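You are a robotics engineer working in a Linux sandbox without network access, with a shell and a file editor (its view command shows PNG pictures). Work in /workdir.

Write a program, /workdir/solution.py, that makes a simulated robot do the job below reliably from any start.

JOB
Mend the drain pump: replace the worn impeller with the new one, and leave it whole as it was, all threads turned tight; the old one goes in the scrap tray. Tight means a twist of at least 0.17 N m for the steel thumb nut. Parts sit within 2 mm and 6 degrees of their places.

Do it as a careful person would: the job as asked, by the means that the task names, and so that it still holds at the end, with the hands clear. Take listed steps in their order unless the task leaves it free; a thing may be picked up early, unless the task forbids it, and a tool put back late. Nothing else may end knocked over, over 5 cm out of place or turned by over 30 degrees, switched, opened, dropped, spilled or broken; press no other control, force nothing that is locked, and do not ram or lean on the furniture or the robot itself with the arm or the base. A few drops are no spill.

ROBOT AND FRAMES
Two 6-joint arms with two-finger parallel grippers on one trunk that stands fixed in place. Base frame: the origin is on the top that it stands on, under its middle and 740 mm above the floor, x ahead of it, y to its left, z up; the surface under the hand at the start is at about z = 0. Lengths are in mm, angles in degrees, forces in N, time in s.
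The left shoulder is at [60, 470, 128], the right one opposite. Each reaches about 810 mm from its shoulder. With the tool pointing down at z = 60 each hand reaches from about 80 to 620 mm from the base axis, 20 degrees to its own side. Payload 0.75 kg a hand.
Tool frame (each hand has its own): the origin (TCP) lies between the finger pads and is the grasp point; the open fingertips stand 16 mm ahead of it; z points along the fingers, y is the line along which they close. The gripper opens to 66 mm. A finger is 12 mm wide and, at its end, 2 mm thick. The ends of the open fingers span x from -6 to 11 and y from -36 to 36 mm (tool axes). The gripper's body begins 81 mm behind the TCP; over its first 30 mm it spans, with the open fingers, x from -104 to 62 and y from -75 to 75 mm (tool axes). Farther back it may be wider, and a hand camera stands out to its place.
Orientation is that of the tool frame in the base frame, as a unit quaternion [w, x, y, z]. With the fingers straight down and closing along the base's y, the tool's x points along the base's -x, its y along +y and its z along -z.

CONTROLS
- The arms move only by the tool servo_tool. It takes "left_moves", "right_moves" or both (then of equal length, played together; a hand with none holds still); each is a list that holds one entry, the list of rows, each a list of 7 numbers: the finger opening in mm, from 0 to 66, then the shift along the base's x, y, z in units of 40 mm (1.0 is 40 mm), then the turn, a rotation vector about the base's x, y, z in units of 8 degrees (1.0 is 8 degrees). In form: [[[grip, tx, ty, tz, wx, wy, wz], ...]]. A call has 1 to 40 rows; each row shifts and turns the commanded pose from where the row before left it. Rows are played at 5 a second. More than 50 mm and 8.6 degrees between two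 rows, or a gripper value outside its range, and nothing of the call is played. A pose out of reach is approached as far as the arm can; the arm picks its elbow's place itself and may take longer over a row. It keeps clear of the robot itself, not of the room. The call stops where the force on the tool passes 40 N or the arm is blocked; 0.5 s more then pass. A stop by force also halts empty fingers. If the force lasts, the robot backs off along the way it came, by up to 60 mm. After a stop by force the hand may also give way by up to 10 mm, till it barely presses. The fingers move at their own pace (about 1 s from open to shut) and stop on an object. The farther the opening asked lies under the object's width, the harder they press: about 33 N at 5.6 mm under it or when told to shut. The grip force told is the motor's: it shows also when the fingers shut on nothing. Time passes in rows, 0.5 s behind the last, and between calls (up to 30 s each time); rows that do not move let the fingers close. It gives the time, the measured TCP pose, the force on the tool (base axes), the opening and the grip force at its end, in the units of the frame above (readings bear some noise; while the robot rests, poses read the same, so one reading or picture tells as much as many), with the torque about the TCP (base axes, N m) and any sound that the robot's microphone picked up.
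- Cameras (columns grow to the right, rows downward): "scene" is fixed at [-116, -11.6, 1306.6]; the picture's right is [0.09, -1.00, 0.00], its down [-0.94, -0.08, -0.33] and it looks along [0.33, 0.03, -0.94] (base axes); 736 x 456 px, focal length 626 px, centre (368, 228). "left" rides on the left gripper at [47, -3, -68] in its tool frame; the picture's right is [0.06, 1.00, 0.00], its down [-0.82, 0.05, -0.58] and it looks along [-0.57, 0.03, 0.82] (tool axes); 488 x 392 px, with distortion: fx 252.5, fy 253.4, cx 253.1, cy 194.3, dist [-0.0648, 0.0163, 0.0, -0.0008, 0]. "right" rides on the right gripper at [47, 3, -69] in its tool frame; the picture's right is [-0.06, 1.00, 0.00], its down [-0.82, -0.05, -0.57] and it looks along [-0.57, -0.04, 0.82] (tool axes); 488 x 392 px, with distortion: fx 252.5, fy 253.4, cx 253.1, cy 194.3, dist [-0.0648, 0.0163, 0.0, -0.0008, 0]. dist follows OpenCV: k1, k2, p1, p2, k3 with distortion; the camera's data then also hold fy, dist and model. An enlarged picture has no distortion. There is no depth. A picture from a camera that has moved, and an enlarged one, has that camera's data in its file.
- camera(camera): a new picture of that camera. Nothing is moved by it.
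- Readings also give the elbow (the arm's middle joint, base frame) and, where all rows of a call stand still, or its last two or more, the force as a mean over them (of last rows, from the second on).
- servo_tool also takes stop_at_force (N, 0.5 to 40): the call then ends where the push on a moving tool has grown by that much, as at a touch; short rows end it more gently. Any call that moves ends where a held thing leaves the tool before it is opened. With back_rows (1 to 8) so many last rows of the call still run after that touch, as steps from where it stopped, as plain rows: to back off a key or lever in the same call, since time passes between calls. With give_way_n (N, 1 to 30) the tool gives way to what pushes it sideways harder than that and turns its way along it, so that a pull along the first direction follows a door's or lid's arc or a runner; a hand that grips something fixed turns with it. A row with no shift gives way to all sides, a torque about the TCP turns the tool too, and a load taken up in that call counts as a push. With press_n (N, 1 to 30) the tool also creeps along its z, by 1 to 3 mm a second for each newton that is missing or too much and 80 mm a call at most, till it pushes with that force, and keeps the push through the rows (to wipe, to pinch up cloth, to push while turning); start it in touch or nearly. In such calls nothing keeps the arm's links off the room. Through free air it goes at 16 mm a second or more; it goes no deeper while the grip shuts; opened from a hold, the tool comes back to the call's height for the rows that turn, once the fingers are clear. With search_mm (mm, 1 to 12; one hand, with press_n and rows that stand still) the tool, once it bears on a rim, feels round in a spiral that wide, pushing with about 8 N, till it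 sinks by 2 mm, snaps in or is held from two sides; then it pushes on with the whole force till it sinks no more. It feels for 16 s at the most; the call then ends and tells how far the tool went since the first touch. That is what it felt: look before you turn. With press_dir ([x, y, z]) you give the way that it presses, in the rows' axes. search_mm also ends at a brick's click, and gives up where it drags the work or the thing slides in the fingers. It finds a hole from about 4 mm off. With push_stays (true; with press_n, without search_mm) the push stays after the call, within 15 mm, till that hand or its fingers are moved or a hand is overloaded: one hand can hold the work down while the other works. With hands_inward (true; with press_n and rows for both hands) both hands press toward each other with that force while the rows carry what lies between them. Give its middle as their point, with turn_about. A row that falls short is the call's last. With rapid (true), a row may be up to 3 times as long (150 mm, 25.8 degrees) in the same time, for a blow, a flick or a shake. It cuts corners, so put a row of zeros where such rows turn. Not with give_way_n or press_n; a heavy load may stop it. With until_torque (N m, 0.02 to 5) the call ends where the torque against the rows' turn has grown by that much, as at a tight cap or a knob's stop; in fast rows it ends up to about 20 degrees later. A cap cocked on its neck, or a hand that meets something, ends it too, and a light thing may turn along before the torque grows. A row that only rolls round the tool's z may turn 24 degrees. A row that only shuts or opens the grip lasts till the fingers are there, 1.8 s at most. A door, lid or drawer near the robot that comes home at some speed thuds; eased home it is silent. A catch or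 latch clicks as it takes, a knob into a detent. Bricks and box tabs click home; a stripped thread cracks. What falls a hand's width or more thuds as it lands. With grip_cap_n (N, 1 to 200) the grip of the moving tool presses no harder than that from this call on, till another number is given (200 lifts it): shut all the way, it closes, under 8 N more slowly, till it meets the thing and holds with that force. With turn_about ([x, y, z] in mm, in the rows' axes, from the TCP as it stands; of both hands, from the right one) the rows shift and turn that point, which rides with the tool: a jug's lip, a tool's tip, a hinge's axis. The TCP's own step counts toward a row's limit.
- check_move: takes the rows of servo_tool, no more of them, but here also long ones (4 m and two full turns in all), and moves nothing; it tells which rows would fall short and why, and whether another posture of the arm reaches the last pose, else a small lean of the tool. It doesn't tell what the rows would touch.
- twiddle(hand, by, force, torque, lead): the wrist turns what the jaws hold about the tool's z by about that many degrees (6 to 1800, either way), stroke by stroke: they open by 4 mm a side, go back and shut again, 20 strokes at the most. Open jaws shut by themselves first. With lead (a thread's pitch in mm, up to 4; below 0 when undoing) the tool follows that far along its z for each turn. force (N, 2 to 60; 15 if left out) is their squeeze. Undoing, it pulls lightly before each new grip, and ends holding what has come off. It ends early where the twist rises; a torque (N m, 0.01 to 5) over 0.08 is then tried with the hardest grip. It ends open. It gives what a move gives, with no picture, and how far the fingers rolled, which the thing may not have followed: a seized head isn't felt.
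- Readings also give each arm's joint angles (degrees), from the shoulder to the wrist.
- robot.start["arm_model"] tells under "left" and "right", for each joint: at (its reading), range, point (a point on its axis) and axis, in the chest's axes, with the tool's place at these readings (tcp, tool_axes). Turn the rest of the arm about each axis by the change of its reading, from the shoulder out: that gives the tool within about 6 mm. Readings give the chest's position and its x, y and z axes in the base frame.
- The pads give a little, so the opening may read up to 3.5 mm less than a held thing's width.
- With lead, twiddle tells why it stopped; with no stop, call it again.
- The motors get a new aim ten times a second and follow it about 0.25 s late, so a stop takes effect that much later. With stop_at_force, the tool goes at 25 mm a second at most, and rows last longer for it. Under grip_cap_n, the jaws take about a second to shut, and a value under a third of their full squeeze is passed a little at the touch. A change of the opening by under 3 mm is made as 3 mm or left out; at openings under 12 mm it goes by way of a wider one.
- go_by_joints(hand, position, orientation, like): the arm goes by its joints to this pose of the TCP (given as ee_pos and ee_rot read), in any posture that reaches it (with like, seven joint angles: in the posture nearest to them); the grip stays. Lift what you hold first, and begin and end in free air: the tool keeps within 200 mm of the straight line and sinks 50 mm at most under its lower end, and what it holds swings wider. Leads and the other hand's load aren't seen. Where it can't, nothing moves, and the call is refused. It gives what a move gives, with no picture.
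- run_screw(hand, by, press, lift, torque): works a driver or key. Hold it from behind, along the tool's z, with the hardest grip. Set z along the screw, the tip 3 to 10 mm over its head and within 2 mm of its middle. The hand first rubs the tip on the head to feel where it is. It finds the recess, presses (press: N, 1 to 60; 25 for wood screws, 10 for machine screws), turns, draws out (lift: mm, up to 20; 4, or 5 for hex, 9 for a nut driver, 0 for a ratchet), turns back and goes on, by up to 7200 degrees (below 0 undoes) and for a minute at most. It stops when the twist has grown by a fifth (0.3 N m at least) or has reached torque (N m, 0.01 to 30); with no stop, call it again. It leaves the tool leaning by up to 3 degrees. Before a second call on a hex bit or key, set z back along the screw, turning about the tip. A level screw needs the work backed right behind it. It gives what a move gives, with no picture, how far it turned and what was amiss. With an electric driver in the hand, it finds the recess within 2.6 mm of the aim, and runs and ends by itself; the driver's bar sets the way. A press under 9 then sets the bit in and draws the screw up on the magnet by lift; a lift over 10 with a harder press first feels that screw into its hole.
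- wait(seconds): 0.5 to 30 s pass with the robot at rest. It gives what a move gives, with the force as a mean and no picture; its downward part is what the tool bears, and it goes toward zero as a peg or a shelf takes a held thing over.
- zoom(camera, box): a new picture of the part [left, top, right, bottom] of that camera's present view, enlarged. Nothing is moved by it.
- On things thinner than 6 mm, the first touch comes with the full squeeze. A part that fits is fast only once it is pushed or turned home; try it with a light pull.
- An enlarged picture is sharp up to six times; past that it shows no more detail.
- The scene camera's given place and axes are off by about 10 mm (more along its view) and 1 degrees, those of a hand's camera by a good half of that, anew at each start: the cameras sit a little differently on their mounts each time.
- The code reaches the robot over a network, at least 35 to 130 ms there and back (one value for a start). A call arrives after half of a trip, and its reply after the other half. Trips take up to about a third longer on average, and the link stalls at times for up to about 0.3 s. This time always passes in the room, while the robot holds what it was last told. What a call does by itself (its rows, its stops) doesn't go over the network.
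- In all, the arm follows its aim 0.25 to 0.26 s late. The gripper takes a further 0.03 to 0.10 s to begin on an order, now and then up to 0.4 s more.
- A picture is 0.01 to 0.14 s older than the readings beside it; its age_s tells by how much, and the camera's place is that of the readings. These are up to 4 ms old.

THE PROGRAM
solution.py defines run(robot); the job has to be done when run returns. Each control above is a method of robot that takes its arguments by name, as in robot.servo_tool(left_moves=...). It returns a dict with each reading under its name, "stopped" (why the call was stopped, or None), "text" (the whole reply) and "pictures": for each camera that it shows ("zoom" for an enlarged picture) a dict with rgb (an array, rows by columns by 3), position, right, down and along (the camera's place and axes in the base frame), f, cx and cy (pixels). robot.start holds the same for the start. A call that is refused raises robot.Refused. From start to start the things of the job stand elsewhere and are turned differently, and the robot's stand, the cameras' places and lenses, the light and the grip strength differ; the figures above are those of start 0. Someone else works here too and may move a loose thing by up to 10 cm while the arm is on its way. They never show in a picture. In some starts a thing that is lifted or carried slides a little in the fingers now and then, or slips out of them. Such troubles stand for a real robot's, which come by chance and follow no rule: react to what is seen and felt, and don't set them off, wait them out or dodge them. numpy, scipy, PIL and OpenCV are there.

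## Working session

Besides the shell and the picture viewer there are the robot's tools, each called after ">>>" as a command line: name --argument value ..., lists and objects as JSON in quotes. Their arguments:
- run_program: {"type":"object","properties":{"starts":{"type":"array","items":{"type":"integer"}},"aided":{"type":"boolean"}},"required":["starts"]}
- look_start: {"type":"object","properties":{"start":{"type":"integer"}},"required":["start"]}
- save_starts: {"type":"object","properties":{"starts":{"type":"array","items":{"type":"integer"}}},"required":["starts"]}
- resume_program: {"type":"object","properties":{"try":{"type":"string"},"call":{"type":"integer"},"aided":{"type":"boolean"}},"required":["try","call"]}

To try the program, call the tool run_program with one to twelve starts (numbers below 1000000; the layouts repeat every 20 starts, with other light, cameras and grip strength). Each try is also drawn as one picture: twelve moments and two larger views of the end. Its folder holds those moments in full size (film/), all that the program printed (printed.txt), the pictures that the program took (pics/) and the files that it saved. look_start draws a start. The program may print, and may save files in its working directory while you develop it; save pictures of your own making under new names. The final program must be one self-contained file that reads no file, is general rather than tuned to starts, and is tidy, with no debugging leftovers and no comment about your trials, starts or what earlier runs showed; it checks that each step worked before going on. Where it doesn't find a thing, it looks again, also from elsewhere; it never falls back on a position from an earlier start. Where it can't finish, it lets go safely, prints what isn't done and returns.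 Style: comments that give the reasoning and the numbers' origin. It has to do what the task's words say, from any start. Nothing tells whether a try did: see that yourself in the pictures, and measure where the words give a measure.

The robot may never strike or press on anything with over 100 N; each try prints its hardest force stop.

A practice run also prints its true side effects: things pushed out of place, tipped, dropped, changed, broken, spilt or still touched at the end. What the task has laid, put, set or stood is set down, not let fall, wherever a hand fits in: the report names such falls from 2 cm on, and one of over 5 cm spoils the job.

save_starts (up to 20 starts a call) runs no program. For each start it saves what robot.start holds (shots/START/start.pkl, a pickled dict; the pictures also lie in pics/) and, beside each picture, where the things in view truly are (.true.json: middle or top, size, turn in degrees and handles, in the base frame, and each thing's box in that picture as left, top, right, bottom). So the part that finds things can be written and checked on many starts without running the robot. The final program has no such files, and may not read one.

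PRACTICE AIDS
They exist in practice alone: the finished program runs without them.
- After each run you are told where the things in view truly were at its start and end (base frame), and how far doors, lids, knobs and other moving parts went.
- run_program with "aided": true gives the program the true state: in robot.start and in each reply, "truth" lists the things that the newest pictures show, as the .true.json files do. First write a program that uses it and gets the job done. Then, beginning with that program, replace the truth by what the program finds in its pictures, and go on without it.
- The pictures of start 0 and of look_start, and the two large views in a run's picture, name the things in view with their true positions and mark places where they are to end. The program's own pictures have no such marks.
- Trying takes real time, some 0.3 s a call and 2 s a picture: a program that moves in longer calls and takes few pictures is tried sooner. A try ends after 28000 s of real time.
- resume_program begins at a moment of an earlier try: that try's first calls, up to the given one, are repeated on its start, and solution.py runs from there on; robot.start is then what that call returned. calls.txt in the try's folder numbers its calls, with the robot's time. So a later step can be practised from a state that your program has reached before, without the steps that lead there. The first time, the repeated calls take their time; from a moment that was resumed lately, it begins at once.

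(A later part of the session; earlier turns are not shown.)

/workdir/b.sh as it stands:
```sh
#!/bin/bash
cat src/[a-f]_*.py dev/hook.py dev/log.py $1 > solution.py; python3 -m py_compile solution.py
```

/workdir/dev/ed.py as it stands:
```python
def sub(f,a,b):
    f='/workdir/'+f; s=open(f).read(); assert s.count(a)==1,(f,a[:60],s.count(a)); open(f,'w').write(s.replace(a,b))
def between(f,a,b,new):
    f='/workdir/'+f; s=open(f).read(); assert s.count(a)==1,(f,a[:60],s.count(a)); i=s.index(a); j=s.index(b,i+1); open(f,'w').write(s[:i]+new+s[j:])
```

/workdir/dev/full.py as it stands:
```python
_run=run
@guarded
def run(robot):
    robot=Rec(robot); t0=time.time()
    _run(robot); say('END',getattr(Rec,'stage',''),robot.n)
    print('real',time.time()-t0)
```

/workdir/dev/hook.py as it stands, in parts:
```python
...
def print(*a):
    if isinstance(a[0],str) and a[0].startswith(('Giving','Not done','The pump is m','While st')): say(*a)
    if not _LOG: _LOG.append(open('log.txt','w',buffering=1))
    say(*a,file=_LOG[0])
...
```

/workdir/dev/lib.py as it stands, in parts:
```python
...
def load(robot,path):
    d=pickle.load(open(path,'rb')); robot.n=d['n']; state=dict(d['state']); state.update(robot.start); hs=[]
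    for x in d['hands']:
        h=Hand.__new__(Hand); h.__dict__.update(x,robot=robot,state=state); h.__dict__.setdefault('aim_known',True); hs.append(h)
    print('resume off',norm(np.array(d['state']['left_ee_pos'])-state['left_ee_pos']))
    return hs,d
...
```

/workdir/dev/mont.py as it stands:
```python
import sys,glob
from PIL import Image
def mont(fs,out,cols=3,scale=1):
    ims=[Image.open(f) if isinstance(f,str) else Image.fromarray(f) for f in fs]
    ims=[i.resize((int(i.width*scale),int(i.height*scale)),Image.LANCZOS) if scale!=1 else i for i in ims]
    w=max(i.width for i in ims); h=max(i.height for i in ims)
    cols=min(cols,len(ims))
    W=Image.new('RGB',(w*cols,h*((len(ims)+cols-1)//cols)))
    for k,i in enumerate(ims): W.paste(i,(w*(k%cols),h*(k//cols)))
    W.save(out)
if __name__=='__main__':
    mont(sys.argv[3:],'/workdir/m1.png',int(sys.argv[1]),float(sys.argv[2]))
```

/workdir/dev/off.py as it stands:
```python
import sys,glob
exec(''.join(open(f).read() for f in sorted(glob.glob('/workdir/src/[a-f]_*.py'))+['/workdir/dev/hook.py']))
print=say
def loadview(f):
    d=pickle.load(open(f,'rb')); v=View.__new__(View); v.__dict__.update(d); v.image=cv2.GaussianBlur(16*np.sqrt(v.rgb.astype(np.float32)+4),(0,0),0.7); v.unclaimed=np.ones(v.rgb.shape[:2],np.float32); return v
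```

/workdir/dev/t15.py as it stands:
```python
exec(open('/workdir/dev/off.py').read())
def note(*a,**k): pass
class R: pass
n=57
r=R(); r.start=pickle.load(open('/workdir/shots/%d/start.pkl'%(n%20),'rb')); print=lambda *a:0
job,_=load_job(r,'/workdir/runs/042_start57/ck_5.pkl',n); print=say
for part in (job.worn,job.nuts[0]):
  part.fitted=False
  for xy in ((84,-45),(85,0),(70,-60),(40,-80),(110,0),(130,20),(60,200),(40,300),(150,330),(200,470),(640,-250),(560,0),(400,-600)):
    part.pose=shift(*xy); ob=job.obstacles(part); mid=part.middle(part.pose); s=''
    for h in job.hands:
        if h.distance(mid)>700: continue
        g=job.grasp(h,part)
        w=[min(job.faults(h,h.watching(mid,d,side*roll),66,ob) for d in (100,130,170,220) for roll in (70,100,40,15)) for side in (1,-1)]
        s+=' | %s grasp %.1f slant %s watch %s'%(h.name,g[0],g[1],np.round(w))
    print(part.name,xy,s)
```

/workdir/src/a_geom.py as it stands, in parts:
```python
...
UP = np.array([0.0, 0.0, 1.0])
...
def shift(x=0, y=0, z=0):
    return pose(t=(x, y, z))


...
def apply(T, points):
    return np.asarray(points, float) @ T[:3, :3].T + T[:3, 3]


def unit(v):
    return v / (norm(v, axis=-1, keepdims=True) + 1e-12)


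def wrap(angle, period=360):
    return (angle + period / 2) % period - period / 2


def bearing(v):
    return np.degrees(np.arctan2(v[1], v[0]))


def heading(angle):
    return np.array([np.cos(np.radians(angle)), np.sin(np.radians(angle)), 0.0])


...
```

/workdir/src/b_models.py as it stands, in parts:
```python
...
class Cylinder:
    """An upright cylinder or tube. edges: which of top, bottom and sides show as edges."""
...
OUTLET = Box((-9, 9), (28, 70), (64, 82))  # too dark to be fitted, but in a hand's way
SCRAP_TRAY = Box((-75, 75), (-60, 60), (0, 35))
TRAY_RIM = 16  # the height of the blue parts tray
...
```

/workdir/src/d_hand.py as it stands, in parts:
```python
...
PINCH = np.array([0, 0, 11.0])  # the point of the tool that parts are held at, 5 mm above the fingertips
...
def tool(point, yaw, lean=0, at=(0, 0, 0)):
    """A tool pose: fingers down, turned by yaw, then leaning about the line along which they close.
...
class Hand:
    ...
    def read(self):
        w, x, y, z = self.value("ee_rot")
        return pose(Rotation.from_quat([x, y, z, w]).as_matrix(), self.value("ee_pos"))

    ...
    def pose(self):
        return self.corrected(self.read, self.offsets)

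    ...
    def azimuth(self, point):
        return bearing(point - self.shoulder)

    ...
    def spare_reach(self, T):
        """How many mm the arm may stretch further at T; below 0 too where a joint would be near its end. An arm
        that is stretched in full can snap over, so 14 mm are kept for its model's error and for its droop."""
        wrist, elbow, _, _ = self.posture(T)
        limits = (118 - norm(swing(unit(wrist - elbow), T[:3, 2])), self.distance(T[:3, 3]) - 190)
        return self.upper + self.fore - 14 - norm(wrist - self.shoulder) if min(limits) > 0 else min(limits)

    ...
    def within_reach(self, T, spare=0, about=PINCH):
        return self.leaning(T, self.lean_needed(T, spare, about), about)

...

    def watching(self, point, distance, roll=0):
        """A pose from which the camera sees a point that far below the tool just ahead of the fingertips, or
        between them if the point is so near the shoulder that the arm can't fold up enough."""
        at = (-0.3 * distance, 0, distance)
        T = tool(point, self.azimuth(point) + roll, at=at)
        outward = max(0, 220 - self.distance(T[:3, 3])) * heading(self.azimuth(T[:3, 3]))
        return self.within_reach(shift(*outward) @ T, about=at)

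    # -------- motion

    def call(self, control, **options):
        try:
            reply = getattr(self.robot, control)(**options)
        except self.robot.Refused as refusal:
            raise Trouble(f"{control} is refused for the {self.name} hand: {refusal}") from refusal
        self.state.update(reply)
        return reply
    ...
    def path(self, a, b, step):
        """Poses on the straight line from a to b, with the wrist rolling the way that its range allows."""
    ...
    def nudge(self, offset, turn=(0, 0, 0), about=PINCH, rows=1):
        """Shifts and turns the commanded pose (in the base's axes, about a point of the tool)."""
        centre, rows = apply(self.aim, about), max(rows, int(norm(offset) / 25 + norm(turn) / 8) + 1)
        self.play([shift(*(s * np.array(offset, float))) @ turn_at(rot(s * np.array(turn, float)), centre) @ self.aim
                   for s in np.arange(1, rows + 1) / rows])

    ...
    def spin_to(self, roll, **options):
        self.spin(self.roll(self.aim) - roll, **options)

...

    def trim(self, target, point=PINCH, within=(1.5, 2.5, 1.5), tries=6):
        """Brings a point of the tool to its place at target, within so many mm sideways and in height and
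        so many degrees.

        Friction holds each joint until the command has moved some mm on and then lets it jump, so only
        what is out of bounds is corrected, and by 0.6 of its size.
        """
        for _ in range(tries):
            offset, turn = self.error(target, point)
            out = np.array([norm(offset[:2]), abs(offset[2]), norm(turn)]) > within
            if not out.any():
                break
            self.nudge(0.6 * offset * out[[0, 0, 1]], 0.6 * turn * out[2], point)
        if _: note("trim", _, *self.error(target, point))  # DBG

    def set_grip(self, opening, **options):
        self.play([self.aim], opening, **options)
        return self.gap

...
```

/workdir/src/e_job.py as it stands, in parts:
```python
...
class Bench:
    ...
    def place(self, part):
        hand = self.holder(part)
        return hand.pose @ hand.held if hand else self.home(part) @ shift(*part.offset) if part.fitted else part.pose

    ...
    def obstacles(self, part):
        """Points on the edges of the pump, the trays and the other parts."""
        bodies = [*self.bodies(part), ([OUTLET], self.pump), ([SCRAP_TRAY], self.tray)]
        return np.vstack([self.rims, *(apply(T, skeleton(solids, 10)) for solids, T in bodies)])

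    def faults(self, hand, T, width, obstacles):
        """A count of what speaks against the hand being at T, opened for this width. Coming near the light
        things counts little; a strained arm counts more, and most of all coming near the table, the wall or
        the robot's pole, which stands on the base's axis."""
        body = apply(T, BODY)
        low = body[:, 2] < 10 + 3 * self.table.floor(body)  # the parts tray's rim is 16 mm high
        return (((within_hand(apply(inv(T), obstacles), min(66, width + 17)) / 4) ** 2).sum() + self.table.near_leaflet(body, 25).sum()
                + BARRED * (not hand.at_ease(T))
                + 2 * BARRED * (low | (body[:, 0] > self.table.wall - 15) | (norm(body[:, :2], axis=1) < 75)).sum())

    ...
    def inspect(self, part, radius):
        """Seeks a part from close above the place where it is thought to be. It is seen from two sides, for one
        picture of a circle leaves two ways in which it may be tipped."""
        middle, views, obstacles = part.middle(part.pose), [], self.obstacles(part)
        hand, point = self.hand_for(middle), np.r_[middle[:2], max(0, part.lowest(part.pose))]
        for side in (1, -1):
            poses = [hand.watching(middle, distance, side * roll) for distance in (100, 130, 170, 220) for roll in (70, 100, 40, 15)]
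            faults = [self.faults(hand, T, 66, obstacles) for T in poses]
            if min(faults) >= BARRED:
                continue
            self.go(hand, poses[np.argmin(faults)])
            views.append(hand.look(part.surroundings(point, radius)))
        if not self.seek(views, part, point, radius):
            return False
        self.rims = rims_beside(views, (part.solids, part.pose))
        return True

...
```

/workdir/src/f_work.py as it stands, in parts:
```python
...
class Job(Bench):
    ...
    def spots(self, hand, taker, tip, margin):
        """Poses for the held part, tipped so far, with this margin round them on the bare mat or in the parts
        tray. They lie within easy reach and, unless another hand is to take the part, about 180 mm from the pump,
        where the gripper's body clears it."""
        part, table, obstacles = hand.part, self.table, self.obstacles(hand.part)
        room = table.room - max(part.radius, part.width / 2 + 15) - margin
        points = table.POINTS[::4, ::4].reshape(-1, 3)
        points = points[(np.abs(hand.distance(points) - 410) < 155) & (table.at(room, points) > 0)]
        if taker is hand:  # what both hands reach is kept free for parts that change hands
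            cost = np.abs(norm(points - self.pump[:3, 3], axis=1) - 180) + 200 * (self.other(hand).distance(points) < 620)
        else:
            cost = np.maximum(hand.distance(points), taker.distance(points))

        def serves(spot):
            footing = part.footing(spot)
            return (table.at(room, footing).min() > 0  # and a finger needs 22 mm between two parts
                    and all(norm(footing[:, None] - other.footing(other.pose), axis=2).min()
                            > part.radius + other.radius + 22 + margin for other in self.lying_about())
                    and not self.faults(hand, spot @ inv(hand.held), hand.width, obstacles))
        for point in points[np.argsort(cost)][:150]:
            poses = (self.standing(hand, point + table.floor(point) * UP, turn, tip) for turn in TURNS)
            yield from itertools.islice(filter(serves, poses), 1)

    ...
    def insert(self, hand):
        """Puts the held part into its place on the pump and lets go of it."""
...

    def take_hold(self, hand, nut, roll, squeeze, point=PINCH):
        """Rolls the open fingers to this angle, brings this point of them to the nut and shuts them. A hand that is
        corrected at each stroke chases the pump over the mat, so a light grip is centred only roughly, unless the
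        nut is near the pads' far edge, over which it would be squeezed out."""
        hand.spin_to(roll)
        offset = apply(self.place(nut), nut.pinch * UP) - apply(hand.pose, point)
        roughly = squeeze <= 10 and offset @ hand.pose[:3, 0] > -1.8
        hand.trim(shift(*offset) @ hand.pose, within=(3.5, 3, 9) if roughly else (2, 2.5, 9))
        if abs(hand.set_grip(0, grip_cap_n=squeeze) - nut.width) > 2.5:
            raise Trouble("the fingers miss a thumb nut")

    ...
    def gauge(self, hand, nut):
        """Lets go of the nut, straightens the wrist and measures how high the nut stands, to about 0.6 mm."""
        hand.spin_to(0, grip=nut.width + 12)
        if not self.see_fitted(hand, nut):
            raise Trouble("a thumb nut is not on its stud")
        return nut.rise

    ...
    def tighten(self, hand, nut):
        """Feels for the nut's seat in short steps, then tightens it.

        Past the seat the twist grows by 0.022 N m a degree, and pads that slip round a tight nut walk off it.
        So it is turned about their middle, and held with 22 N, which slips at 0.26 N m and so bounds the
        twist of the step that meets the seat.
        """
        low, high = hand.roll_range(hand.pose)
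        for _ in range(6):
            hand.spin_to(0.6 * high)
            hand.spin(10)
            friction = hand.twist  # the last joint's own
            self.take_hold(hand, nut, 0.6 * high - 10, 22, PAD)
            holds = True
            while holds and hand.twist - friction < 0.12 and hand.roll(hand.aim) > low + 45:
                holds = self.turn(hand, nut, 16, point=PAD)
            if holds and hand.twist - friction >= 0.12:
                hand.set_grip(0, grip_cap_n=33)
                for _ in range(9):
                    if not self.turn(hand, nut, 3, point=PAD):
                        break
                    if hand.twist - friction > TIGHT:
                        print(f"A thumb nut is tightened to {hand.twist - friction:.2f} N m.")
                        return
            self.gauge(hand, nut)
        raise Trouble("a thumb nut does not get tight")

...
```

```bash
cd /workdir && python3 - <<'EOF'
import sys; sys.path.insert(0,'dev')
from ed import *
sub('src/d_hand.py','self.distance(T[:3, 3]) - 190)','self.distance(apply(T, [0, 0, -90])) - 190)')
between('src/d_hand.py','    def watching(','    # -------- motion','''    def watching(self, point, distance, roll=0, lean=0):
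        """A pose from which the camera sees a point that far before the tool just ahead of the fingertips, or
        between them if the point is so near the shoulder that the gripper would meet it."""
        at = (-0.3 * distance, 0, distance)
        T = tool(point, self.azimuth(point) + roll, lean, at)
        outward = max(0, 220 - self.distance(T[:3, 3])) * heading(self.azimuth(T[:3, 3]))
        return self.within_reach(shift(*outward) @ T, about=at)

''')
sub('src/b_models.py','SCRAP_TRAY = Box','POLE_FOOT = [Cylinder(56, 0, 50), Cylinder(42, 50, 100)]  # the scene camera\'s pole stands on the base\'s axis\nSCRAP_TRAY = Box')
sub('src/e_job.py','''        """Points on the edges of the pump, the trays and the other parts."""
        bodies = [*self.bodies(part), ([OUTLET], self.pump), ([SCRAP_TRAY], self.tray)]''','''        """Points on the edges of the pump, the trays, the other parts and the pole's foot."""
        bodies = [*self.bodies(part), ([OUTLET], self.pump), ([SCRAP_TRAY], self.tray), (POLE_FOOT, pose())]''')
sub('src/e_job.py','(norm(body[:, :2], axis=1) < 75)','(norm(body[:, :2], axis=1) < 62)')
sub('src/e_job.py','''            poses = [hand.watching(middle, distance, side * roll) for distance in (100, 130, 170, 220) for roll in (70, 100, 40, 15)]
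''','''            poses = [hand.watching(middle, distance, side * roll, lean)
                     for lean in (0, 20, 35) for distance in (100, 130, 170, 220) for roll in (70, 100, 40, 15)]
''')
sub('src/f_work.py','''            cost = np.maximum(hand.distance(points), taker.distance(points))
''','''            cost = np.maximum(hand.distance(points), taker.distance(points))
        cost += 3 * np.maximum(0, np.maximum(200 - norm(points, axis=1), 290 - hand.distance(points)))  # cramped places
''')
s=open('dev/t15.py').read().replace("h.watching(mid,d,side*roll),66,ob) for d","h.watching(mid,d,side*roll,l),66,ob) for l in (0,20,35) for d"); open('dev/t15.py','w').write(s)
EOF
python3 dev/t15.py 2>&1 | cut -c1-200; awk '/STAGE 9/,0' runs/042_start75/log.txt | grep -v "TRUE\| pump 0\|CKPT" | head -42 | cut -c1-150
```

```text
worn impeller (84, -45)  | left grasp 0.0 slant -28 watch [0. 0.] | right grasp 0.0 slant -28 watch [0. 0.]
worn impeller (85, 0)  | left grasp 0.0 slant -35 watch [0. 0.] | right grasp 0.0 slant -35 watch [0. 0.]
worn impeller (70, -60)  | left grasp 0.0 slant -35 watch [0. 0.] | right grasp 0.0 slant -35 watch [0. 0.]
worn impeller (40, -80)  | left grasp 50.0 slant 0 watch [0. 0.] | right grasp 0.0 slant -35 watch [0. 0.]
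worn impeller (110, 0)  | left grasp 0.0 slant -21 watch [0. 0.] | right grasp 0.0 slant -21 watch [0. 0.]
worn impeller (130, 20)  | left grasp 0.0 slant 0 watch [0. 0.] | right grasp 0.0 slant -7 watch [0. 0.]
worn impeller (60, 200)  | left grasp 0.0 slant 0 watch [0. 0.] | right grasp 0.7 slant -42 watch [ 0. 50.]
worn impeller (40, 300)  | left grasp 0.0 slant -14 watch [0. 0.]
worn impeller (150, 330)  | left grasp 0.0 slant -14 watch [0. 0.]
worn impeller (200, 470)  | left grasp 0.0 slant -35 watch [0. 0.]
worn impeller (640, -250)  | right grasp 0.0 slant -35 watch [0. 0.]
worn impeller (560, 0)  | left grasp 36.0 slant -42 watch [0. 0.] | right grasp 33.0 slant -42 watch [0. 0.]
worn impeller (400, -600)  | right grasp 17.0 slant -42 watch [0. 0.]
thumb nut (84, -45)  | left grasp 0.0 slant -28 watch [0. 0.] | right grasp 0.0 slant -28 watch [0. 0.]
thumb nut (85, 0)  | left grasp 0.0 slant -35 watch [0. 0.] | right grasp 0.0 slant -35 watch [0. 0.]
thumb nut (70, -60)  | left grasp 0.0 slant -35 watch [0. 0.] | right grasp 0.0 slant -35 watch [0. 0.]
thumb nut (40, -80)  | left grasp 50.0 slant 0 watch [0. 0.] | right grasp 0.0 slant -35 watch [0. 0.]
thumb nut (110, 0)  | left grasp 0.0 slant -21 watch [0. 0.] | right grasp 0.0 slant -21 watch [0. 0.]
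thumb nut (130, 20)  | left grasp 0.0 slant 0 watch [0. 0.] | right grasp 0.0 slant -7 watch [0. 0.]
thumb nut (60, 200)  | left grasp 0.0 slant 0 watch [0. 0.] | right grasp 0.0 slant 28 watch [ 0. 50.]
thumb nut (40, 300)  | left grasp 0.0 slant -14 watch [0. 0.]
thumb nut (150, 330)  | left grasp 0.0 slant -14 watch [0. 0.]
thumb nut (200, 470)  | left grasp 0.0 slant -35 watch [0. 0.]
thumb nut (640, -250)  | right grasp 0.0 slant -35 watch [0. 0.]
thumb nut (560, 0)  | left grasp 39.0 slant 35 watch [0. 0.] | right grasp 28.5 slant 35 watch [0. 0.]
thumb nut (400, -600)  | right grasp 50.0 slant 0 watch [0. 0.]
=== STAGE 9 screw_on thumb nut 379 553
379 553 grasp left 0.0 0 23 -49.25 6.0
382 562 loose thumb nut 0.88 [429.09 143.47  -1.15] [ 0.19 -0.18 -1.55] 0.17
384 563 loose thumb nut 0.74 [429.1  143.34  -0.6 ] [ 0.01 -0.13  0.54] 0.29
385 564 reached -0.3
386 566 gripped -0.1
388 567 held 0.73 [-0.82  0.54 10.65] [-0.13  5.62  0.  ]
391 570 held 0.74 [ 0.09 -0.02 10.89] [ 0.03  5.75 -0.  ]
394 572 lined 3 17.39 [-0.28  0.29  0.  ] [-0.01 -0.04 -0.  ] [ 5.7 -6.8  0.4]
395 574 ease 12.6 [-0.78  0.38] [ 1.9 -1.7 -1. ] 7 2.21 0
396 575 ease 6.16 [-0.34  0.4 ] [ 4.2 -6.3  2.6] 7 2.77 0
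397 577 ease 6.07 [-0.48  0.62] [ 4.8 -5.6  3.2] 4.16 6.84 1
401 580 fitted thumb nut 0.92 [-0.34 -0.11  5.75] 0.23
401 580 grasp left 0 0 23 -0.0 5.0
407 585 trim 3 [ 0.09 -0.17  3.17] [-0.86 -0.74 -0.19]
409 587 reached -1.6
411 588 fitted thumb nut 0.9 [-0.22 -0.07  5.83] 0.22
414 596 turn 330 22.9 0.06 [ 3.1 -3.9  3.1]
416 598 fitted thumb nut 0.93 [-0.08  0.03  5.11] 0.12
419 606 turn 330 22.9 0.04 [ 1.7 -3.7  4.3]
421 608 fitted thumb nut 0.96 [-0.08 -0.01  4.23] 0.07
428 615 trim 5 [-0.43  0.58 -6.09] [-0.   -0.28 -0.73]
430 621 turn 330 22.9 0.05 [ 1.1 -2.4  1.7]
432 623 fitted thumb nut 0.95 [-0.18  0.02  3.31] 0.17
439 630 trim 5 [ 0.04 -0.97 -3.62] [-0.55 -0.46 -0.65]
   [441 servo_tool] stopped in row 13 (left hand): the held thing left the tool; the commanded pose is now the measured one
MISHAP 441 the left hand is stopped: stopped in row 13 (left hand): the held thing left the tool; the commanded pose is now the measured one do>screw_
Looking again, as the left hand is stopped: stopped in row 13 (left hand): the held thing left the tool; the commanded pose is now the measured one.
447 648 found 0.79 [392.02 -30.52  29.97] [394.13 -31.01  -0.16] -115.76 0.15
455 659 tray [ 364. -256.    0.] 0.78
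455 659 tray [ 364. -256.    0.] 0.78
455 659 tray [ 364. -256.    0.] 0.78
455 659 tray [ 364. -256.    0.] 0.78
455 659 plan [ 364. -256.    0.] ['left', 'right', 'right', 'right', 'right', 'right']
457 664 fitted thumb nut 0.92 [-0.24  0.1   2.99] 0.07
457 664 grasp left 0 0 23 0.0 5.0
462 668 reached 1.1
464 670 fitted thumb nut 0.89 [-0.15  0.24  2.74] 0.07
466 673 trim 1 [ 1.28 -1.01  2.98] [-0.14 -0.04 -0.54]
468 678 turn 330 22.9 0.05 [ 3.1 -3.8  4.6]
470 680 fitted thumb nut 0.91 [-0.1   0.19  1.81] 0.19
473 688 turn 330 22.9 0.09 [ 2.9 -3.6  5.1]
```

```bash
cd /workdir && ls runs/042_start75 | head -30 | tr '\n' ' '; sed -n '420,443p' runs/042_start75/calls.txt | cut -c1-220; grep -h " trim 5 " runs/042*/log.txt runs/040*/log.txt runs/038*/log.txt| wc -l;  grep -h " trim " runs/042*/log.txt runs/040*/log.txt runs/038*/log.txt| wc -l; grep " trim 5 " runs/042*/log.txt runs/040*/log.txt runs/038*/log.txt | python3 -c "
import sys,re,numpy as np
for l in sys.stdin:
    a,b=[np.array(x.split(),float) for x in re.findall(r'\[(.*?)\]',l)]
    if abs(a[2])>3.2 or np.hypot(*a[:2])>3: print(l.split('/')[1],l.split(':')[1].split()[0],a,b)
"
```

```text
calls.txt ck_0.pkl ck_1.pkl ck_10.pkl ck_11.pkl ck_2.pkl ck_3.pkl ck_4.pkl ck_5.pkl ck_6.pkl ck_7.pkl ck_8.pkl ck_9.pkl film film.png log.txt map.png pics printed.txt solution.py v 420 608.4 s servo_tool
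421 608.4 s zoom
422 610.7 s servo_tool
423 611.5 s servo_tool
424 612.3 s servo_tool
425 613.0 s servo_tool
426 613.9 s servo_tool
427 614.7 s servo_tool
428 615.4 s servo_tool
429 617.4 s servo_tool
430 620.8 s servo_tool
431 623.3 s servo_tool
432 623.4 s zoom
433 625.7 s servo_tool
434 626.4 s servo_tool
435 627.2 s servo_tool
436 628.0 s servo_tool
437 628.7 s servo_tool
438 629.5 s servo_tool
439 630.3 s servo_tool
440 632.0 s servo_tool
441 636.1 s servo_tool
442 637.7 s servo_tool
443 638.9 s servo_tool
153
1187
042_start41 487 [0.58 0.87 4.13] [ 0.49 -1.15 -0.42]
042_start43 116 [ 1.09 -1.45  3.46] [-1.03 -0.93  0.4 ]
042_start46 137 [ 2.03 -1.28  3.23] [-0.3  -0.13  0.63]
042_start49 130 [-0.43  1.98 -3.8 ] [ 0.94  0.38 -0.03]
042_start55 128 [-0.2   1.77 -6.02] [ 0.09 -0.08  0.03]
042_start55 242 [-1.34 -0.32 -6.5 ] [-0.16  0.1   0.01]
042_start55 266 [-0.19  0.47 -3.99] [ 0.74 -0.37  0.06]
042_start55 289 [-0.78 -0.83 -3.45] [ 0.12 -0.17 -0.06]
042_start55 616 [ 1.68 -3.15 -4.77] [-1.4   0.18 -0.38]
042_start75 138 [1.1  2.2  3.31] [ 1.17 -0.99  0.03]
042_start75 428 [-0.43  0.58 -6.09] [-0.   -0.28 -0.73]
042_start75 439 [ 0.04 -0.97 -3.62] [-0.55 -0.46 -0.65]
040_start100 160 [ 0.16 -1.58 -3.87] [-0.01  0.01  0.61]
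040_start107 84 [-1.13 -0.35 -3.93] [ 0.36 -0.09  0.76]
040_start111 236 [-0.62  1.1  -3.88] [-0.34 -0.21 -0.12]
040_start111 332 [-1.72  2.41 -3.22] [0.39 0.19 0.28]
040_start111 794 [ 0.59  0.96 -4.2 ] [-1.03 -0.22 -0.14]
040_start113 308 [ 0.19 -0.22  3.78] [-0.71 -0.67  0.16]
040_start115 105 [0.58 0.9  5.87] [-0.3  -0.14  0.13]
040_start115 136 [-0.46  0.06  9.01] [-0.6  -0.34 -0.  ]
040_start115 275 [-0.51 -1.53 -5.14] [-0.94  0.63  0.07]
040_start115 678 [ 2.61  3.22 -3.14] [ 0.77 -0.65  2.02]
040_start115 753 [ 0.33 -0.03  4.62] [-0.93 -1.11  0.3 ]
040_start115 940 [ 1.01 -0.36  3.36] [-0.31  0.1   0.18]
038_start30 81 [-0.99 -1.81 -6.13] [-0.4   0.12  0.74]
038_start32 295 [0.3  3.2  1.91] [ 1.05 -0.34  0.09]
038_start33 136 [2.5  2.09 2.23] [ 1.11 -0.5   0.04]
038_start33 303 [ 0.76 -0.72 -4.24] [-0.42  0.16 -0.05]
038_start34 226 [-0.35  2.43 -4.17] [ 1.19  0.56 -0.72]
038_start35 271 [1.12 0.15 4.99] [ 1.24 -0.91  0.03]
038_start36 557 [-2.41 -1.51 -3.34] [-0.62  0.32  0.01]
038_start38 182 [-0.8   2.19 -3.76] [0.97 0.5  0.25]
038_start38 394 [ 2.91 -0.75  2.21] [-0.42 -0.76 -0.26]
038_start38 502 [0.28 0.1  4.25] [-1.03 -0.36  0.57]
038_start38 749 [0.74 1.17 3.47] [-0.82 -0.32  0.6 ]
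038_start40 111 [-1.3   0.93 -4.27] [0.07 0.19 0.08]
```

```bash
cd /workdir && awk '{n=$1+0; if ($1 ~ /^[0-9]+$/) cur=n; if (cur>=728 && cur<=800) print}' runs/040_start115/log.txt | grep -v "TRUE\|CKPT" | cut -c1-150 | head -60
```

```text
729 1037 trim 2 [ 2.24 -0.8  -2.08] [ 0.23  0.53 -0.4 ]
MISHAP 730 the fingers miss a thumb nut do>screw_on>run_down>take_hold
Looking again, as the fingers miss a thumb nut.
735 1050 found 0.84 [424.95 -13.15  30.58] [436.93 -16.66  -0.71] -145.93 0.53
743 1060 tray [ 364. -264.    0.] 0.76
743 1060 tray [ 364. -262.    0.] 0.78
743 1060 tray [ 364. -260.    0.] 0.77
743 1060 tray [ 377.28 -294.45    0.  ] 0.0
743 1060 plan [ 364. -262.    0.] ['left', 'right', 'right', 'right', 'right', 'right']
745 1066 pump 0.81 [ 1.24 -2.67 -0.1 ] [0.26 0.91 0.11]
745 1066 fitted thumb nut 0.95 [0.87 0.11 1.68] 0.56
745 1066 grasp left 0 0 23 -0.0 19.0
747 1068 pump 0.79 [-0.02 -0.18 -0.04] [-0.23 -0.18  0.3 ]
753 1073 trim 5 [ 0.33 -0.03  4.62] [-0.93 -1.11  0.3 ]
754 1073 pump 0.7 [ 0.16 -0.44 -0.16] [ 0.16 -0.19 -0.07]
758 1077 trim 3 [-0.61 -0.53  0.62] [ 0.19  0.4  -0.35]
760 1079 pump 0.66 [0.35 0.38 0.84] [-0.11  0.2  -1.12]
760 1079 fitted thumb nut 0.79 [ 0.61 -0.21  1.21] 1.15
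762 1083 trim 1 [ 1.02 -0.95 -1.41] [ 0.21  0.01 -0.31]
764 1088 turn 220.52 19.8 0.02 [-5.   7.8  0.2]
766 1090 pump 0.7 [ 1.58 -0.99  0.04] [ 0.13  0.17 -1.42]
766 1090 fitted thumb nut 0.84 [ 0.77 -0.09  0.77] 1.34
772 1097 trim 3 [ 1.61  0.42 -2.11] [0.08 0.26 0.68]
774 1099 turn 16 23.9 0.06 [-2.   3.7  0.5]
775 1100 turn 16 23.9 0.08 [-4.9  4.8 -0.4]
776 1101 turn 16 23.6 0.03 [-3.1  3.1 -0.8]
777 1102 turn 16 23.2 0.07 [-6.3  6.4 -1.9]
778 1103 turn 16 22.6 0.09 [-2.9  3.6 -0.2]
779 1104 turn 16 22.9 0.16 [-7.1  6.2 -1. ]
781 1106 turn 3 22.6 0.25 [-6.2  7.1 -1.1]
782 1107 turn 3 22.6 0.21 [-5.   5.8 -0.3]
783 1108 turn 3 22.9 0.24 [-7.   6.3 -0.2]
784 1108 turn 3 22.9 0.23 [-4.   4.   1.3]
785 1109 turn 3 22.9 0.23 [-1.  -1.   5.9]
786 1110 turn 3 22.9 0.23 [-3.3  1.9  0.4]
787 1111 turn 3 23.2 0.18 [-5.   5.6 -0.1]
788 1111 turn 3 23.2 0.2 [-5.5  4.6 -0.8]
789 1112 turn 3 23.2 0.21 [-4.1  3.5  0.1]
791 1114 pump 0.69 [ 0.1  -0.13 -0.25] [-0.38 -0.43 -0.96]
791 1114 fitted thumb nut 0.8 [ 0.61 -0.2  -0.14] 1.31
800 1123 trim 5 [ 1.01 -0.54  2.53] [-0.41 -0.26  0.15]
```

```bash
cd /workdir && awk '{n=$1+0; if ($1 ~ /^[0-9]+$/) cur=n; if (cur>=640 && cur<=730) print}' runs/040_start115/log.txt | grep -v "TRUE \|CKPT\| tray " | cut -c1-130 | head -70
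```

```text
644 922 lined 5 18.75 [ 0.36 -0.53  0.  ] [-0.45 -0.24 -0.01] [-1.1  2.3 -1.6]
645 924 ease 15.92 [0.87 2.83] [ 4.9 -7.7  1.5] 7 4.18 0
646 925 ease 9.52 [-0.14  0.78] [ 5.5 -5.7  1.2] 7 4.77 0
647 926 ease 5.6 [-0.39  0.81] [ 3.2 -5.3  2.5] 7 7.86 0
648 928 ease 5.58 [-0.32  0.82] [ 0.8 -1.2  4.3] 4 11.84 1
652 932 pump 0.92 [-1.45  1.48  0.54] [-0.01 -0.19  0.91]
652 932 fitted thumb nut 0.97 [-0.09  0.54  5.49] 0.3
652 932 grasp left 0 0 23 -0.0 3.0
654 933 pump 0.9 [ 0.16  0.07 -0.07] [ 0.01  0.04 -0.07]
657 936 trim 2 [-0.1   1.4   0.19] [-1.13 -1.15  0.11]
658 936 pump 0.9 [ 0.77 -0.6  -0.68] [0.13 0.35 0.1 ]
662 940 trim 3 [-0.36  0.42 -1.84] [0.03 0.07 0.21]
664 941 pump 0.91 [-0.25  0.13 -0.29] [-0.11 -0.01  0.1 ]
664 941 fitted thumb nut 0.96 [0.04 0.24 6.05] 0.11
667 945 trim 2 [-2.18 -0.22 -1.33] [ 0.27 -0.03 -0.45]
669 950 turn 330 22.9 0.05 [ 0.4 -1.7  0.8]
671 953 pump 0.92 [0.3  0.17 0.33] [-0.04  0.07  0.12]
671 953 fitted thumb nut 0.95 [0.04 0.14 5.31] 0.14
672 TRUTH pump motor [ 397.  -36.   56. -110.    0.] -> [ 409.  -36.   56. -118.    0.]
675 TRUTH pump motor [ 409.  -36.   56. -118.    0.] -> [ 412.  -32.   56. -122.    0.]
678 960 trim 5 [ 2.61  3.22 -3.14] [ 0.77 -0.65  2.02]
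679 TRUTH pump motor [ 412.  -32.   56. -122.    0.] -> [ 413.  -28.   56. -125.    0.]
MISHAP 679 the fingers miss a thumb nut do>screw_on>run_down>take_hold
Looking again, as the fingers miss a thumb nut.
680 TRUTH pump motor [ 413.  -28.   56. -125.    0.] -> [ 422.  -18.   56. -133.    0.]
684 972 found 0.83 [392.56 -30.19  30.42] [417.25 -10.78  -0.78] -133.15 0.08
692 983 plan [ 364. -262.    0.] ['left', 'right', 'right', 'right', 'right', 'right']
694 988 pump 0.93 [ 0.66 -1.49  0.77] [-0.01 -0.35  0.06]
694 988 fitted thumb nut 0.91 [-0.36  0.13  4.52] 0.23
694 988 grasp left 0 0 23 0.0 11.0
696 990 pump 0.9 [0.55 0.34 0.13] [-0.09  0.05 -0.05]
699 993 trim 2 [1.03 0.91 0.86] [-0.53 -0.47  0.07]
700 993 pump 0.9 [-0.12 -0.12  0.52] [-0.04  0.08  0.08]
705 997 trim 4 [-1.25  0.76 -0.61] [-0.15 -0.13  0.24]
707 999 pump 0.87 [-0.2  -0.03 -0.7 ] [ 0.08 -0.05 -0.03]
707 999 fitted thumb nut 0.91 [-0.23  0.32  4.11] 0.38
710 1006 turn 330 22.9 0.02 [-1.2  1.3 -0.4]
712 1009 pump 0.85 [ 0.94 -0.45 -0.08] [ 0.33  0.23 -0.37]
712 1009 fitted thumb nut 0.94 [-0.37 -0.06  3.17] 0.39
715 1016 turn 330 22.9 0.08 [-4.1  3.7 -0.2]
717 1019 pump 0.77 [ 0.76 -0.08  0.23] [ 0.37  0.57 -0.06]
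717 1019 fitted thumb nut 0.89 [-0.08 -0.53  1.87] 1.11
718 TRUTH pump leaflet [608.  31. 133. -89.   0.] -> [613.  31. 133. -88.   0.]
722 1024 trim 4 [-0.38  0.94 -2.13] [ 0.77  0.74 -0.47]
724 1029 turn 330 22.9 0.05 [ 3.4 -3.7  5.6]
725 TRUTH pump motor [ 422.  -18.   56. -133.    0.] -> [ 428.  -19.   56. -138.    0.]
726 1032 pump 0.83 [ 5.84 -1.44 -0.29] [-0.15 -0.08 -3.45]
726 1032 fitted thumb nut 0.97 [-0.12 -0.3   1.3 ] 1.03
727 TRUTH pump motor [ 428.  -19.   56. -138.    0.] -> [ 440.  -26.   56. -146.    0.]
727 TRUTH pump leaflet [613.  31. 133. -88.   0.] -> [628.  30. 133. -87.   0.]
729 1037 trim 2 [ 2.24 -0.8  -2.08] [ 0.23  0.53 -0.4 ]
MISHAP 730 the fingers miss a thumb nut do>screw_on>run_down>take_hold
Looking again, as the fingers miss a thumb nut.
```

```bash
cd /workdir && cat > dev/t16.py <<'EOF'
exec(open('/workdir/dev/off.py').read())
# hand relative to the nut at each gauge, and the pump's motion until the next picture
rows=[]
for d in sorted(glob.glob('/workdir/runs/042_start*')+glob.glob('/workdir/runs/040_start115')+glob.glob('/workdir/runs/038_start3[5-9]')):
    ck=pickle.load(open(d+'/ck_0.pkl','rb')); prev=None
    for f in sorted(glob.glob(d+'/v/*_fitted.pkl')):
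        v=pickle.load(open(f,'rb')); k=int(os.path.basename(f)[:4])
        if not 33<v['gap']<37: prev=None; continue
        Tn,Tp=v['poses'][:2]
        h=min(ck['hands'],key=lambda h:norm((v['read']@h['mount'])[:3,3]-v['pose'][:3,3])+ (norm((v['read'][:3,3]-h['shoulder'])[:2])>680)*99+ 0.05*abs(wrap(bearing(-v['read'][:3,0])-bearing(v['read'][:3,3]-h['shoulder']))))
        T=v['pose']@inv(h['mount']); e=apply(T,PINCH)-apply(Tn,11*UP)
        inward=unit((Tp[:3,3]-Tn[:3,3])*[1,1,0]); 
        cur=(d[-12:],k,h['name'],e@inward,norm(e[:2]),e[2],Tn[2,3]-95.3,Tn[:3,3],norm((Tn[:3,3]-h['shoulder'])[:2]))
        if prev and k-prev[1]<22 and norm((prev[7]-cur[7])[:2])<40: rows.append(prev[:7]+(norm((prev[7]-cur[7])[:2]),prev[8]))
        prev=cur
A=np.array([r[3:] for r in rows]); print(len(A),'inward,lat,z pct',np.percentile(A[:,:3],[1,10,50,90,99],axis=0).T.round(1))
print('move pct',np.percentile(A[:,4],[50,75,90,97]))
for r in sorted(rows,key=lambda r:-r[7])[:16]: print(r[:3],np.round(r[3:],1))
for lo,hi in ((-20,-4),(-4,-2),(-2,0),(0,2),(2,20)):
    m=(A[:,2]>lo)&(A[:,2]<=hi); print('z',lo,hi,m.sum(),A[m,4].mean().round(2),end=' | ')
    m=(A[:,0]>lo)&(A[:,0]<=hi); print('in',m.sum(),A[m,4].mean().round(2) if m.any() else '')
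for lo,hi in ((0,450),(450,500),(500,530),(530,560),(560,700)):
    m=(A[:,5]>lo)&(A[:,5]<=hi); print('dist',lo,hi,m.sum(),A[m,4].mean().round(2),'z sd',A[m,2].std().round(1),'lat',A[m,1].mean().round(1))
EOF
python3 dev/t16.py
```

```text
442 inward,lat,z pct [[-3.2 -1.4 -0.1  1.4  3.1]
 [ 0.2  0.5  1.3  2.7  4.8]
 [-8.8 -2.8  0.   3.5 27.3]]
move pct [0.32 0.65 1.42 2.49]
('040_start115', 717, 'left') [ -0.1   1.4  -6.1   2.8   9.5 594. ]
('/042_start41', 412, 'right') [ -3.    3.1  -3.4   5.1   4.4 461.5]
('/042_start44', 468, 'right') [  0.8   1.6  -0.    0.1   4.  505.6]
('/042_start44', 424, 'right') [  1.6   2.   -0.7   3.2   3.6 514. ]
('/042_start41', 548, 'right') [  0.4   0.5  -2.9   1.6   3.5 341.8]
('/042_start55', 72, 'left') [ -1.    1.2   4.    2.3   3.4 577.5]
('040_start115', 760, 'left') [ -0.8   2.   -1.3   1.2   3.3 625.9]
('/042_start47', 622, 'right') [ -0.9   2.5   4.5   3.    3.3 496.5]
('/042_start44', 533, 'right') [  0.6   0.7  -0.5   4.7   3.2 492. ]
('040_start115', 98, 'left') [  2.2   3.4  -3.1   4.8   3.  577.9]
('040_start115', 904, 'right') [  0.9   0.9  -1.8   5.3   3.  538.7]
('/042_start44', 549, 'right') [  3.    3.    2.8   3.1   2.9 489.6]
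('/042_start47', 477, 'right') [ -0.5   0.6  -3.    6.5   2.7 524.7]
('/038_start35', 76, 'left') [  0.4   0.9   7.7   2.    2.5 578.3]
('/042_start44', 438, 'right') [ -0.9   1.    1.2   1.3   2.4 511. ]
('/042_start47', 494, 'right') [  3.4   4.4   0.4   3.9   2.4 523.1]
z -20 -4 24 0.95 | in 3 0.77
z -4 -2 73 0.59 | in 12 0.93
z -2 0 123 0.55 | in 217 0.51
z 0 2 120 0.56 | in 191 0.66
z 2 20 90 0.71 | in 19 0.92
dist 0 450 71 0.38 z sd 3.6 lat 1.1
dist 450 500 160 0.46 z sd 5.7 lat 1.4
dist 500 530 114 0.73 z sd 4.0 lat 1.7
dist 530 560 40 0.57 z sd 2.2 lat 1.4
dist 560 700 57 1.07 z sd 8.9 lat 1.6
```

```bash
cd /workdir && sed -e "s#^A=np.array.*##; s#^print('move.*##; /^for r in sorted/,\$d; s#sorted(glob.glob('/workdir/runs/042_start\*').*#['/workdir/runs/040_start115']:#; s#        prev=cur#        prev=cur; 660<k<730 and print(k,np.round(cur[3:7],1))#" dev/t16.py > /tmp/t.py && python3 /tmp/t.py; python3 dev/mont.py 2 1 runs/040_start115/v/0671_fitted.jpg runs/040_start115/v/0726_fitted.jpg
```

```text
664 [-0.4  0.5 -1.4  6. ]
671 [ -1.    1.9 -14.9   5.6]
707 [-0.8  0.8  0.9  5. ]
712 [-0.3  0.8 -7.9  4. ]
717 [-0.1  1.4 -6.1  2.8]
726 [ 3.  12.  -9.9  1.9]
```

View /workdir/m1.png

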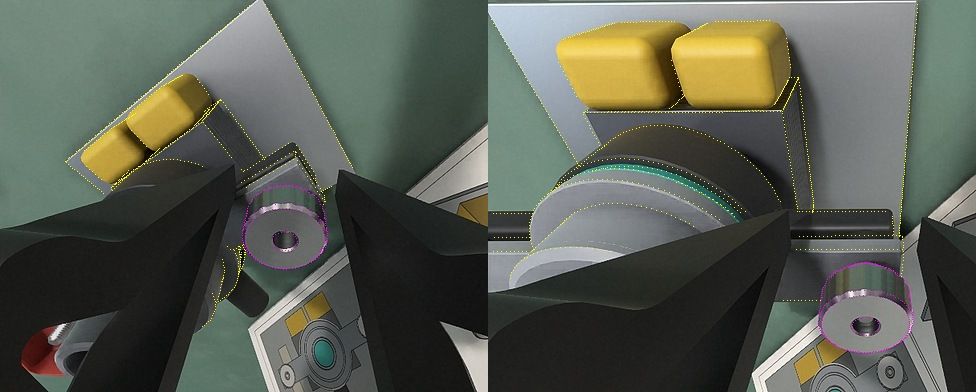

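```bash
cd /workdir; sed -e "s#^A=np.array.*##; s#^print('move.*##; /^for r in sorted/,\$d; s#+glob.glob('/workdir/runs/038_start3\[5-9\]')#+glob.glob('/workdir/runs/03[78]_start*')#" dev/t16.py > /tmp/t.py && cat >> /tmp/t.py <<'EOF'
last=None;s=''
for r in rows:
    if r[8]>535:
        key=(r[0],r[2])
        if key!=last[0] or r[1]-last[1]>40 if last else True: s+='\n%s %s %d d%.0f:'%(r[0],r[2],r[1],r[8])
        s+=' %.0f(%.0f)'%(r[5],r[6]); last=(key,r[1])
print(s)
EOF
python3 /tmp/t.py
```

```text
/038_start35 left 67 d579: 5(1) 8(2) 3(3) 5(4) -1(5) -3(6) 9(6)
/038_start35 left 432 d572: 38(6) 1(6) 1(5) 6(4) -3(3) -5(2) 1(2)
/038_start36 right 136 d544: 3(1) 2(1) 3(3) 3(3) -0(4) 2(5) 6(6)
/038_start36 right 512 d541: 1(6) 1(5) 0(4) 3(3) 0(3) -2(2)
/038_start37 right 150 d554: 4(1) -3(2) 0(3) 1(3) 5(5) 4(5)
/038_start37 right 529 d555: -4(6) 2(5) 4(4) -3(3) 7(2) 1(1) 2(1) 0(-0)
/038_start40 right 136 d545: 2(1) 0(3) 1(3) 1(4) 1(5) 2(6) 3(7)
/038_start40 right 597 d544: -0(6) 5(5) 2(4) 2(4) 3(3) 3(2)
040_start115 left 71 d581: 3(1) -0(2) 1(3) 9(4) -3(5) -4(6) 3(6)
040_start115 left 652 d566: 34(7) -1(6)
040_start115 left 707 d593: 1(5) -8(4) -6(3)
040_start115 left 760 d626: -1(1)
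040_start115 left 843 d649: -2(-1)
040_start115 right 904 d539: -2(5) 2(5) 1(4) 4(3) 2(2)
040_start115 right 1002 d541: 1(-0)
/042_start55 left 65 d577: 1(1) 4(2) 0(3) 4(4) 0(5) 3(6) 5(6)
/042_start55 left 526 d573: 0(7) -4(6) -6(5) -5(4) 4(3) -5(2) -5(2) -5(1)
/042_start57 right 137 d556: 3(1) 1(2) 1(2) 3(4) 1(4) 1(5) 0(6)
/042_start75 left 65 d579: 3(1) 9(2) 8(3) 1(4) 6(5) 2(6) 6(6)
/042_start75 left 401 d572: 36(6) -1(6) 0(5) 3(4)
/042_start75 left 464 d575: -4(3) -0(2) -2(0)
```

```bash
cd /workdir && python3 - <<'EOF'
import sys; sys.path.insert(0,'dev')
from ed import *
sub('src/d_hand.py','within=(1.5, 2.5, 1.5), tries=6):','within=(1.5, 2.5, 1.5), tries=9):')
sub('src/d_hand.py','''    def set_grip(self, opening''','''    def settle(self, offset, within):
        """Shifts the tool as trim does, and then takes back the lead that the command has gained against
        friction. A roll shakes the joints loose, and the tool would overshoot by that lead."""
        before = (self.aim - self.read)[:3, 3]
        self.trim(shift(*offset) @ self.pose, within=(*within, 9))
        gained = (self.aim - self.read)[:3, 3] - before
        if norm(gained) > 1:
            self.nudge(-gained)
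        if norm(gained) > 1: note("settled", gained, before)  # DBG

    def set_grip(self, opening''')
between('src/f_work.py','    def take_hold(','        if abs(hand.set_grip(0, grip_cap_n=squeeze)','''    def roll_round(self, hand, nut, roll):
        """Rolls the open fingers round a nut to this angle. Their tips pass 6 mm over the cover's ear, so a hand
        that has sunk by half of that is raised first."""
        sunk = nut.pinch - apply(inv(self.place(nut)) @ hand.pose, PINCH)[2]
        if sunk > 3:
            hand.settle(sunk * UP, (9, 2.5))
        hand.spin_to(roll)

    def take_hold(self, hand, nut, roll, squeeze, point=PINCH):
        """Rolls the open fingers to this angle, brings this point of them to the nut and shuts them. A hand that is
        corrected at each stroke chases the pump over the mat, so a light grip is centred only roughly, unless the
        nut is near the pads' far edge, over which it would be squeezed out."""
        self.roll_round(hand, nut, roll)
        offset = apply(self.place(nut), nut.pinch * UP) - apply(hand.pose, point)
        roughly = squeeze <= 10 and offset @ hand.pose[:3, 0] > -1.8
        hand.settle(offset, (3.5, 3) if roughly else (2, 2.5))
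''')
sub('src/f_work.py','''        hand.spin_to(0, grip=nut.width + 12)
''','''        hand.set_grip(nut.width + 12)
        self.roll_round(hand, nut, 0)
''')
sub('src/f_work.py','''            hand.spin_to(0.6 * high)
''','''            self.roll_round(hand, nut, 0.6 * high)
''')
EOF
grep -n "grip=" src/*.py; ./b.sh dev/full.py
```

```text
src/d_hand.py:176:    def play(self, aims, grip=None, **options):
src/f_work.py:116:            self.go(hand, hand.within_reach(grasp @ shift(z=-65)), grip=min(66, width + 17))
```

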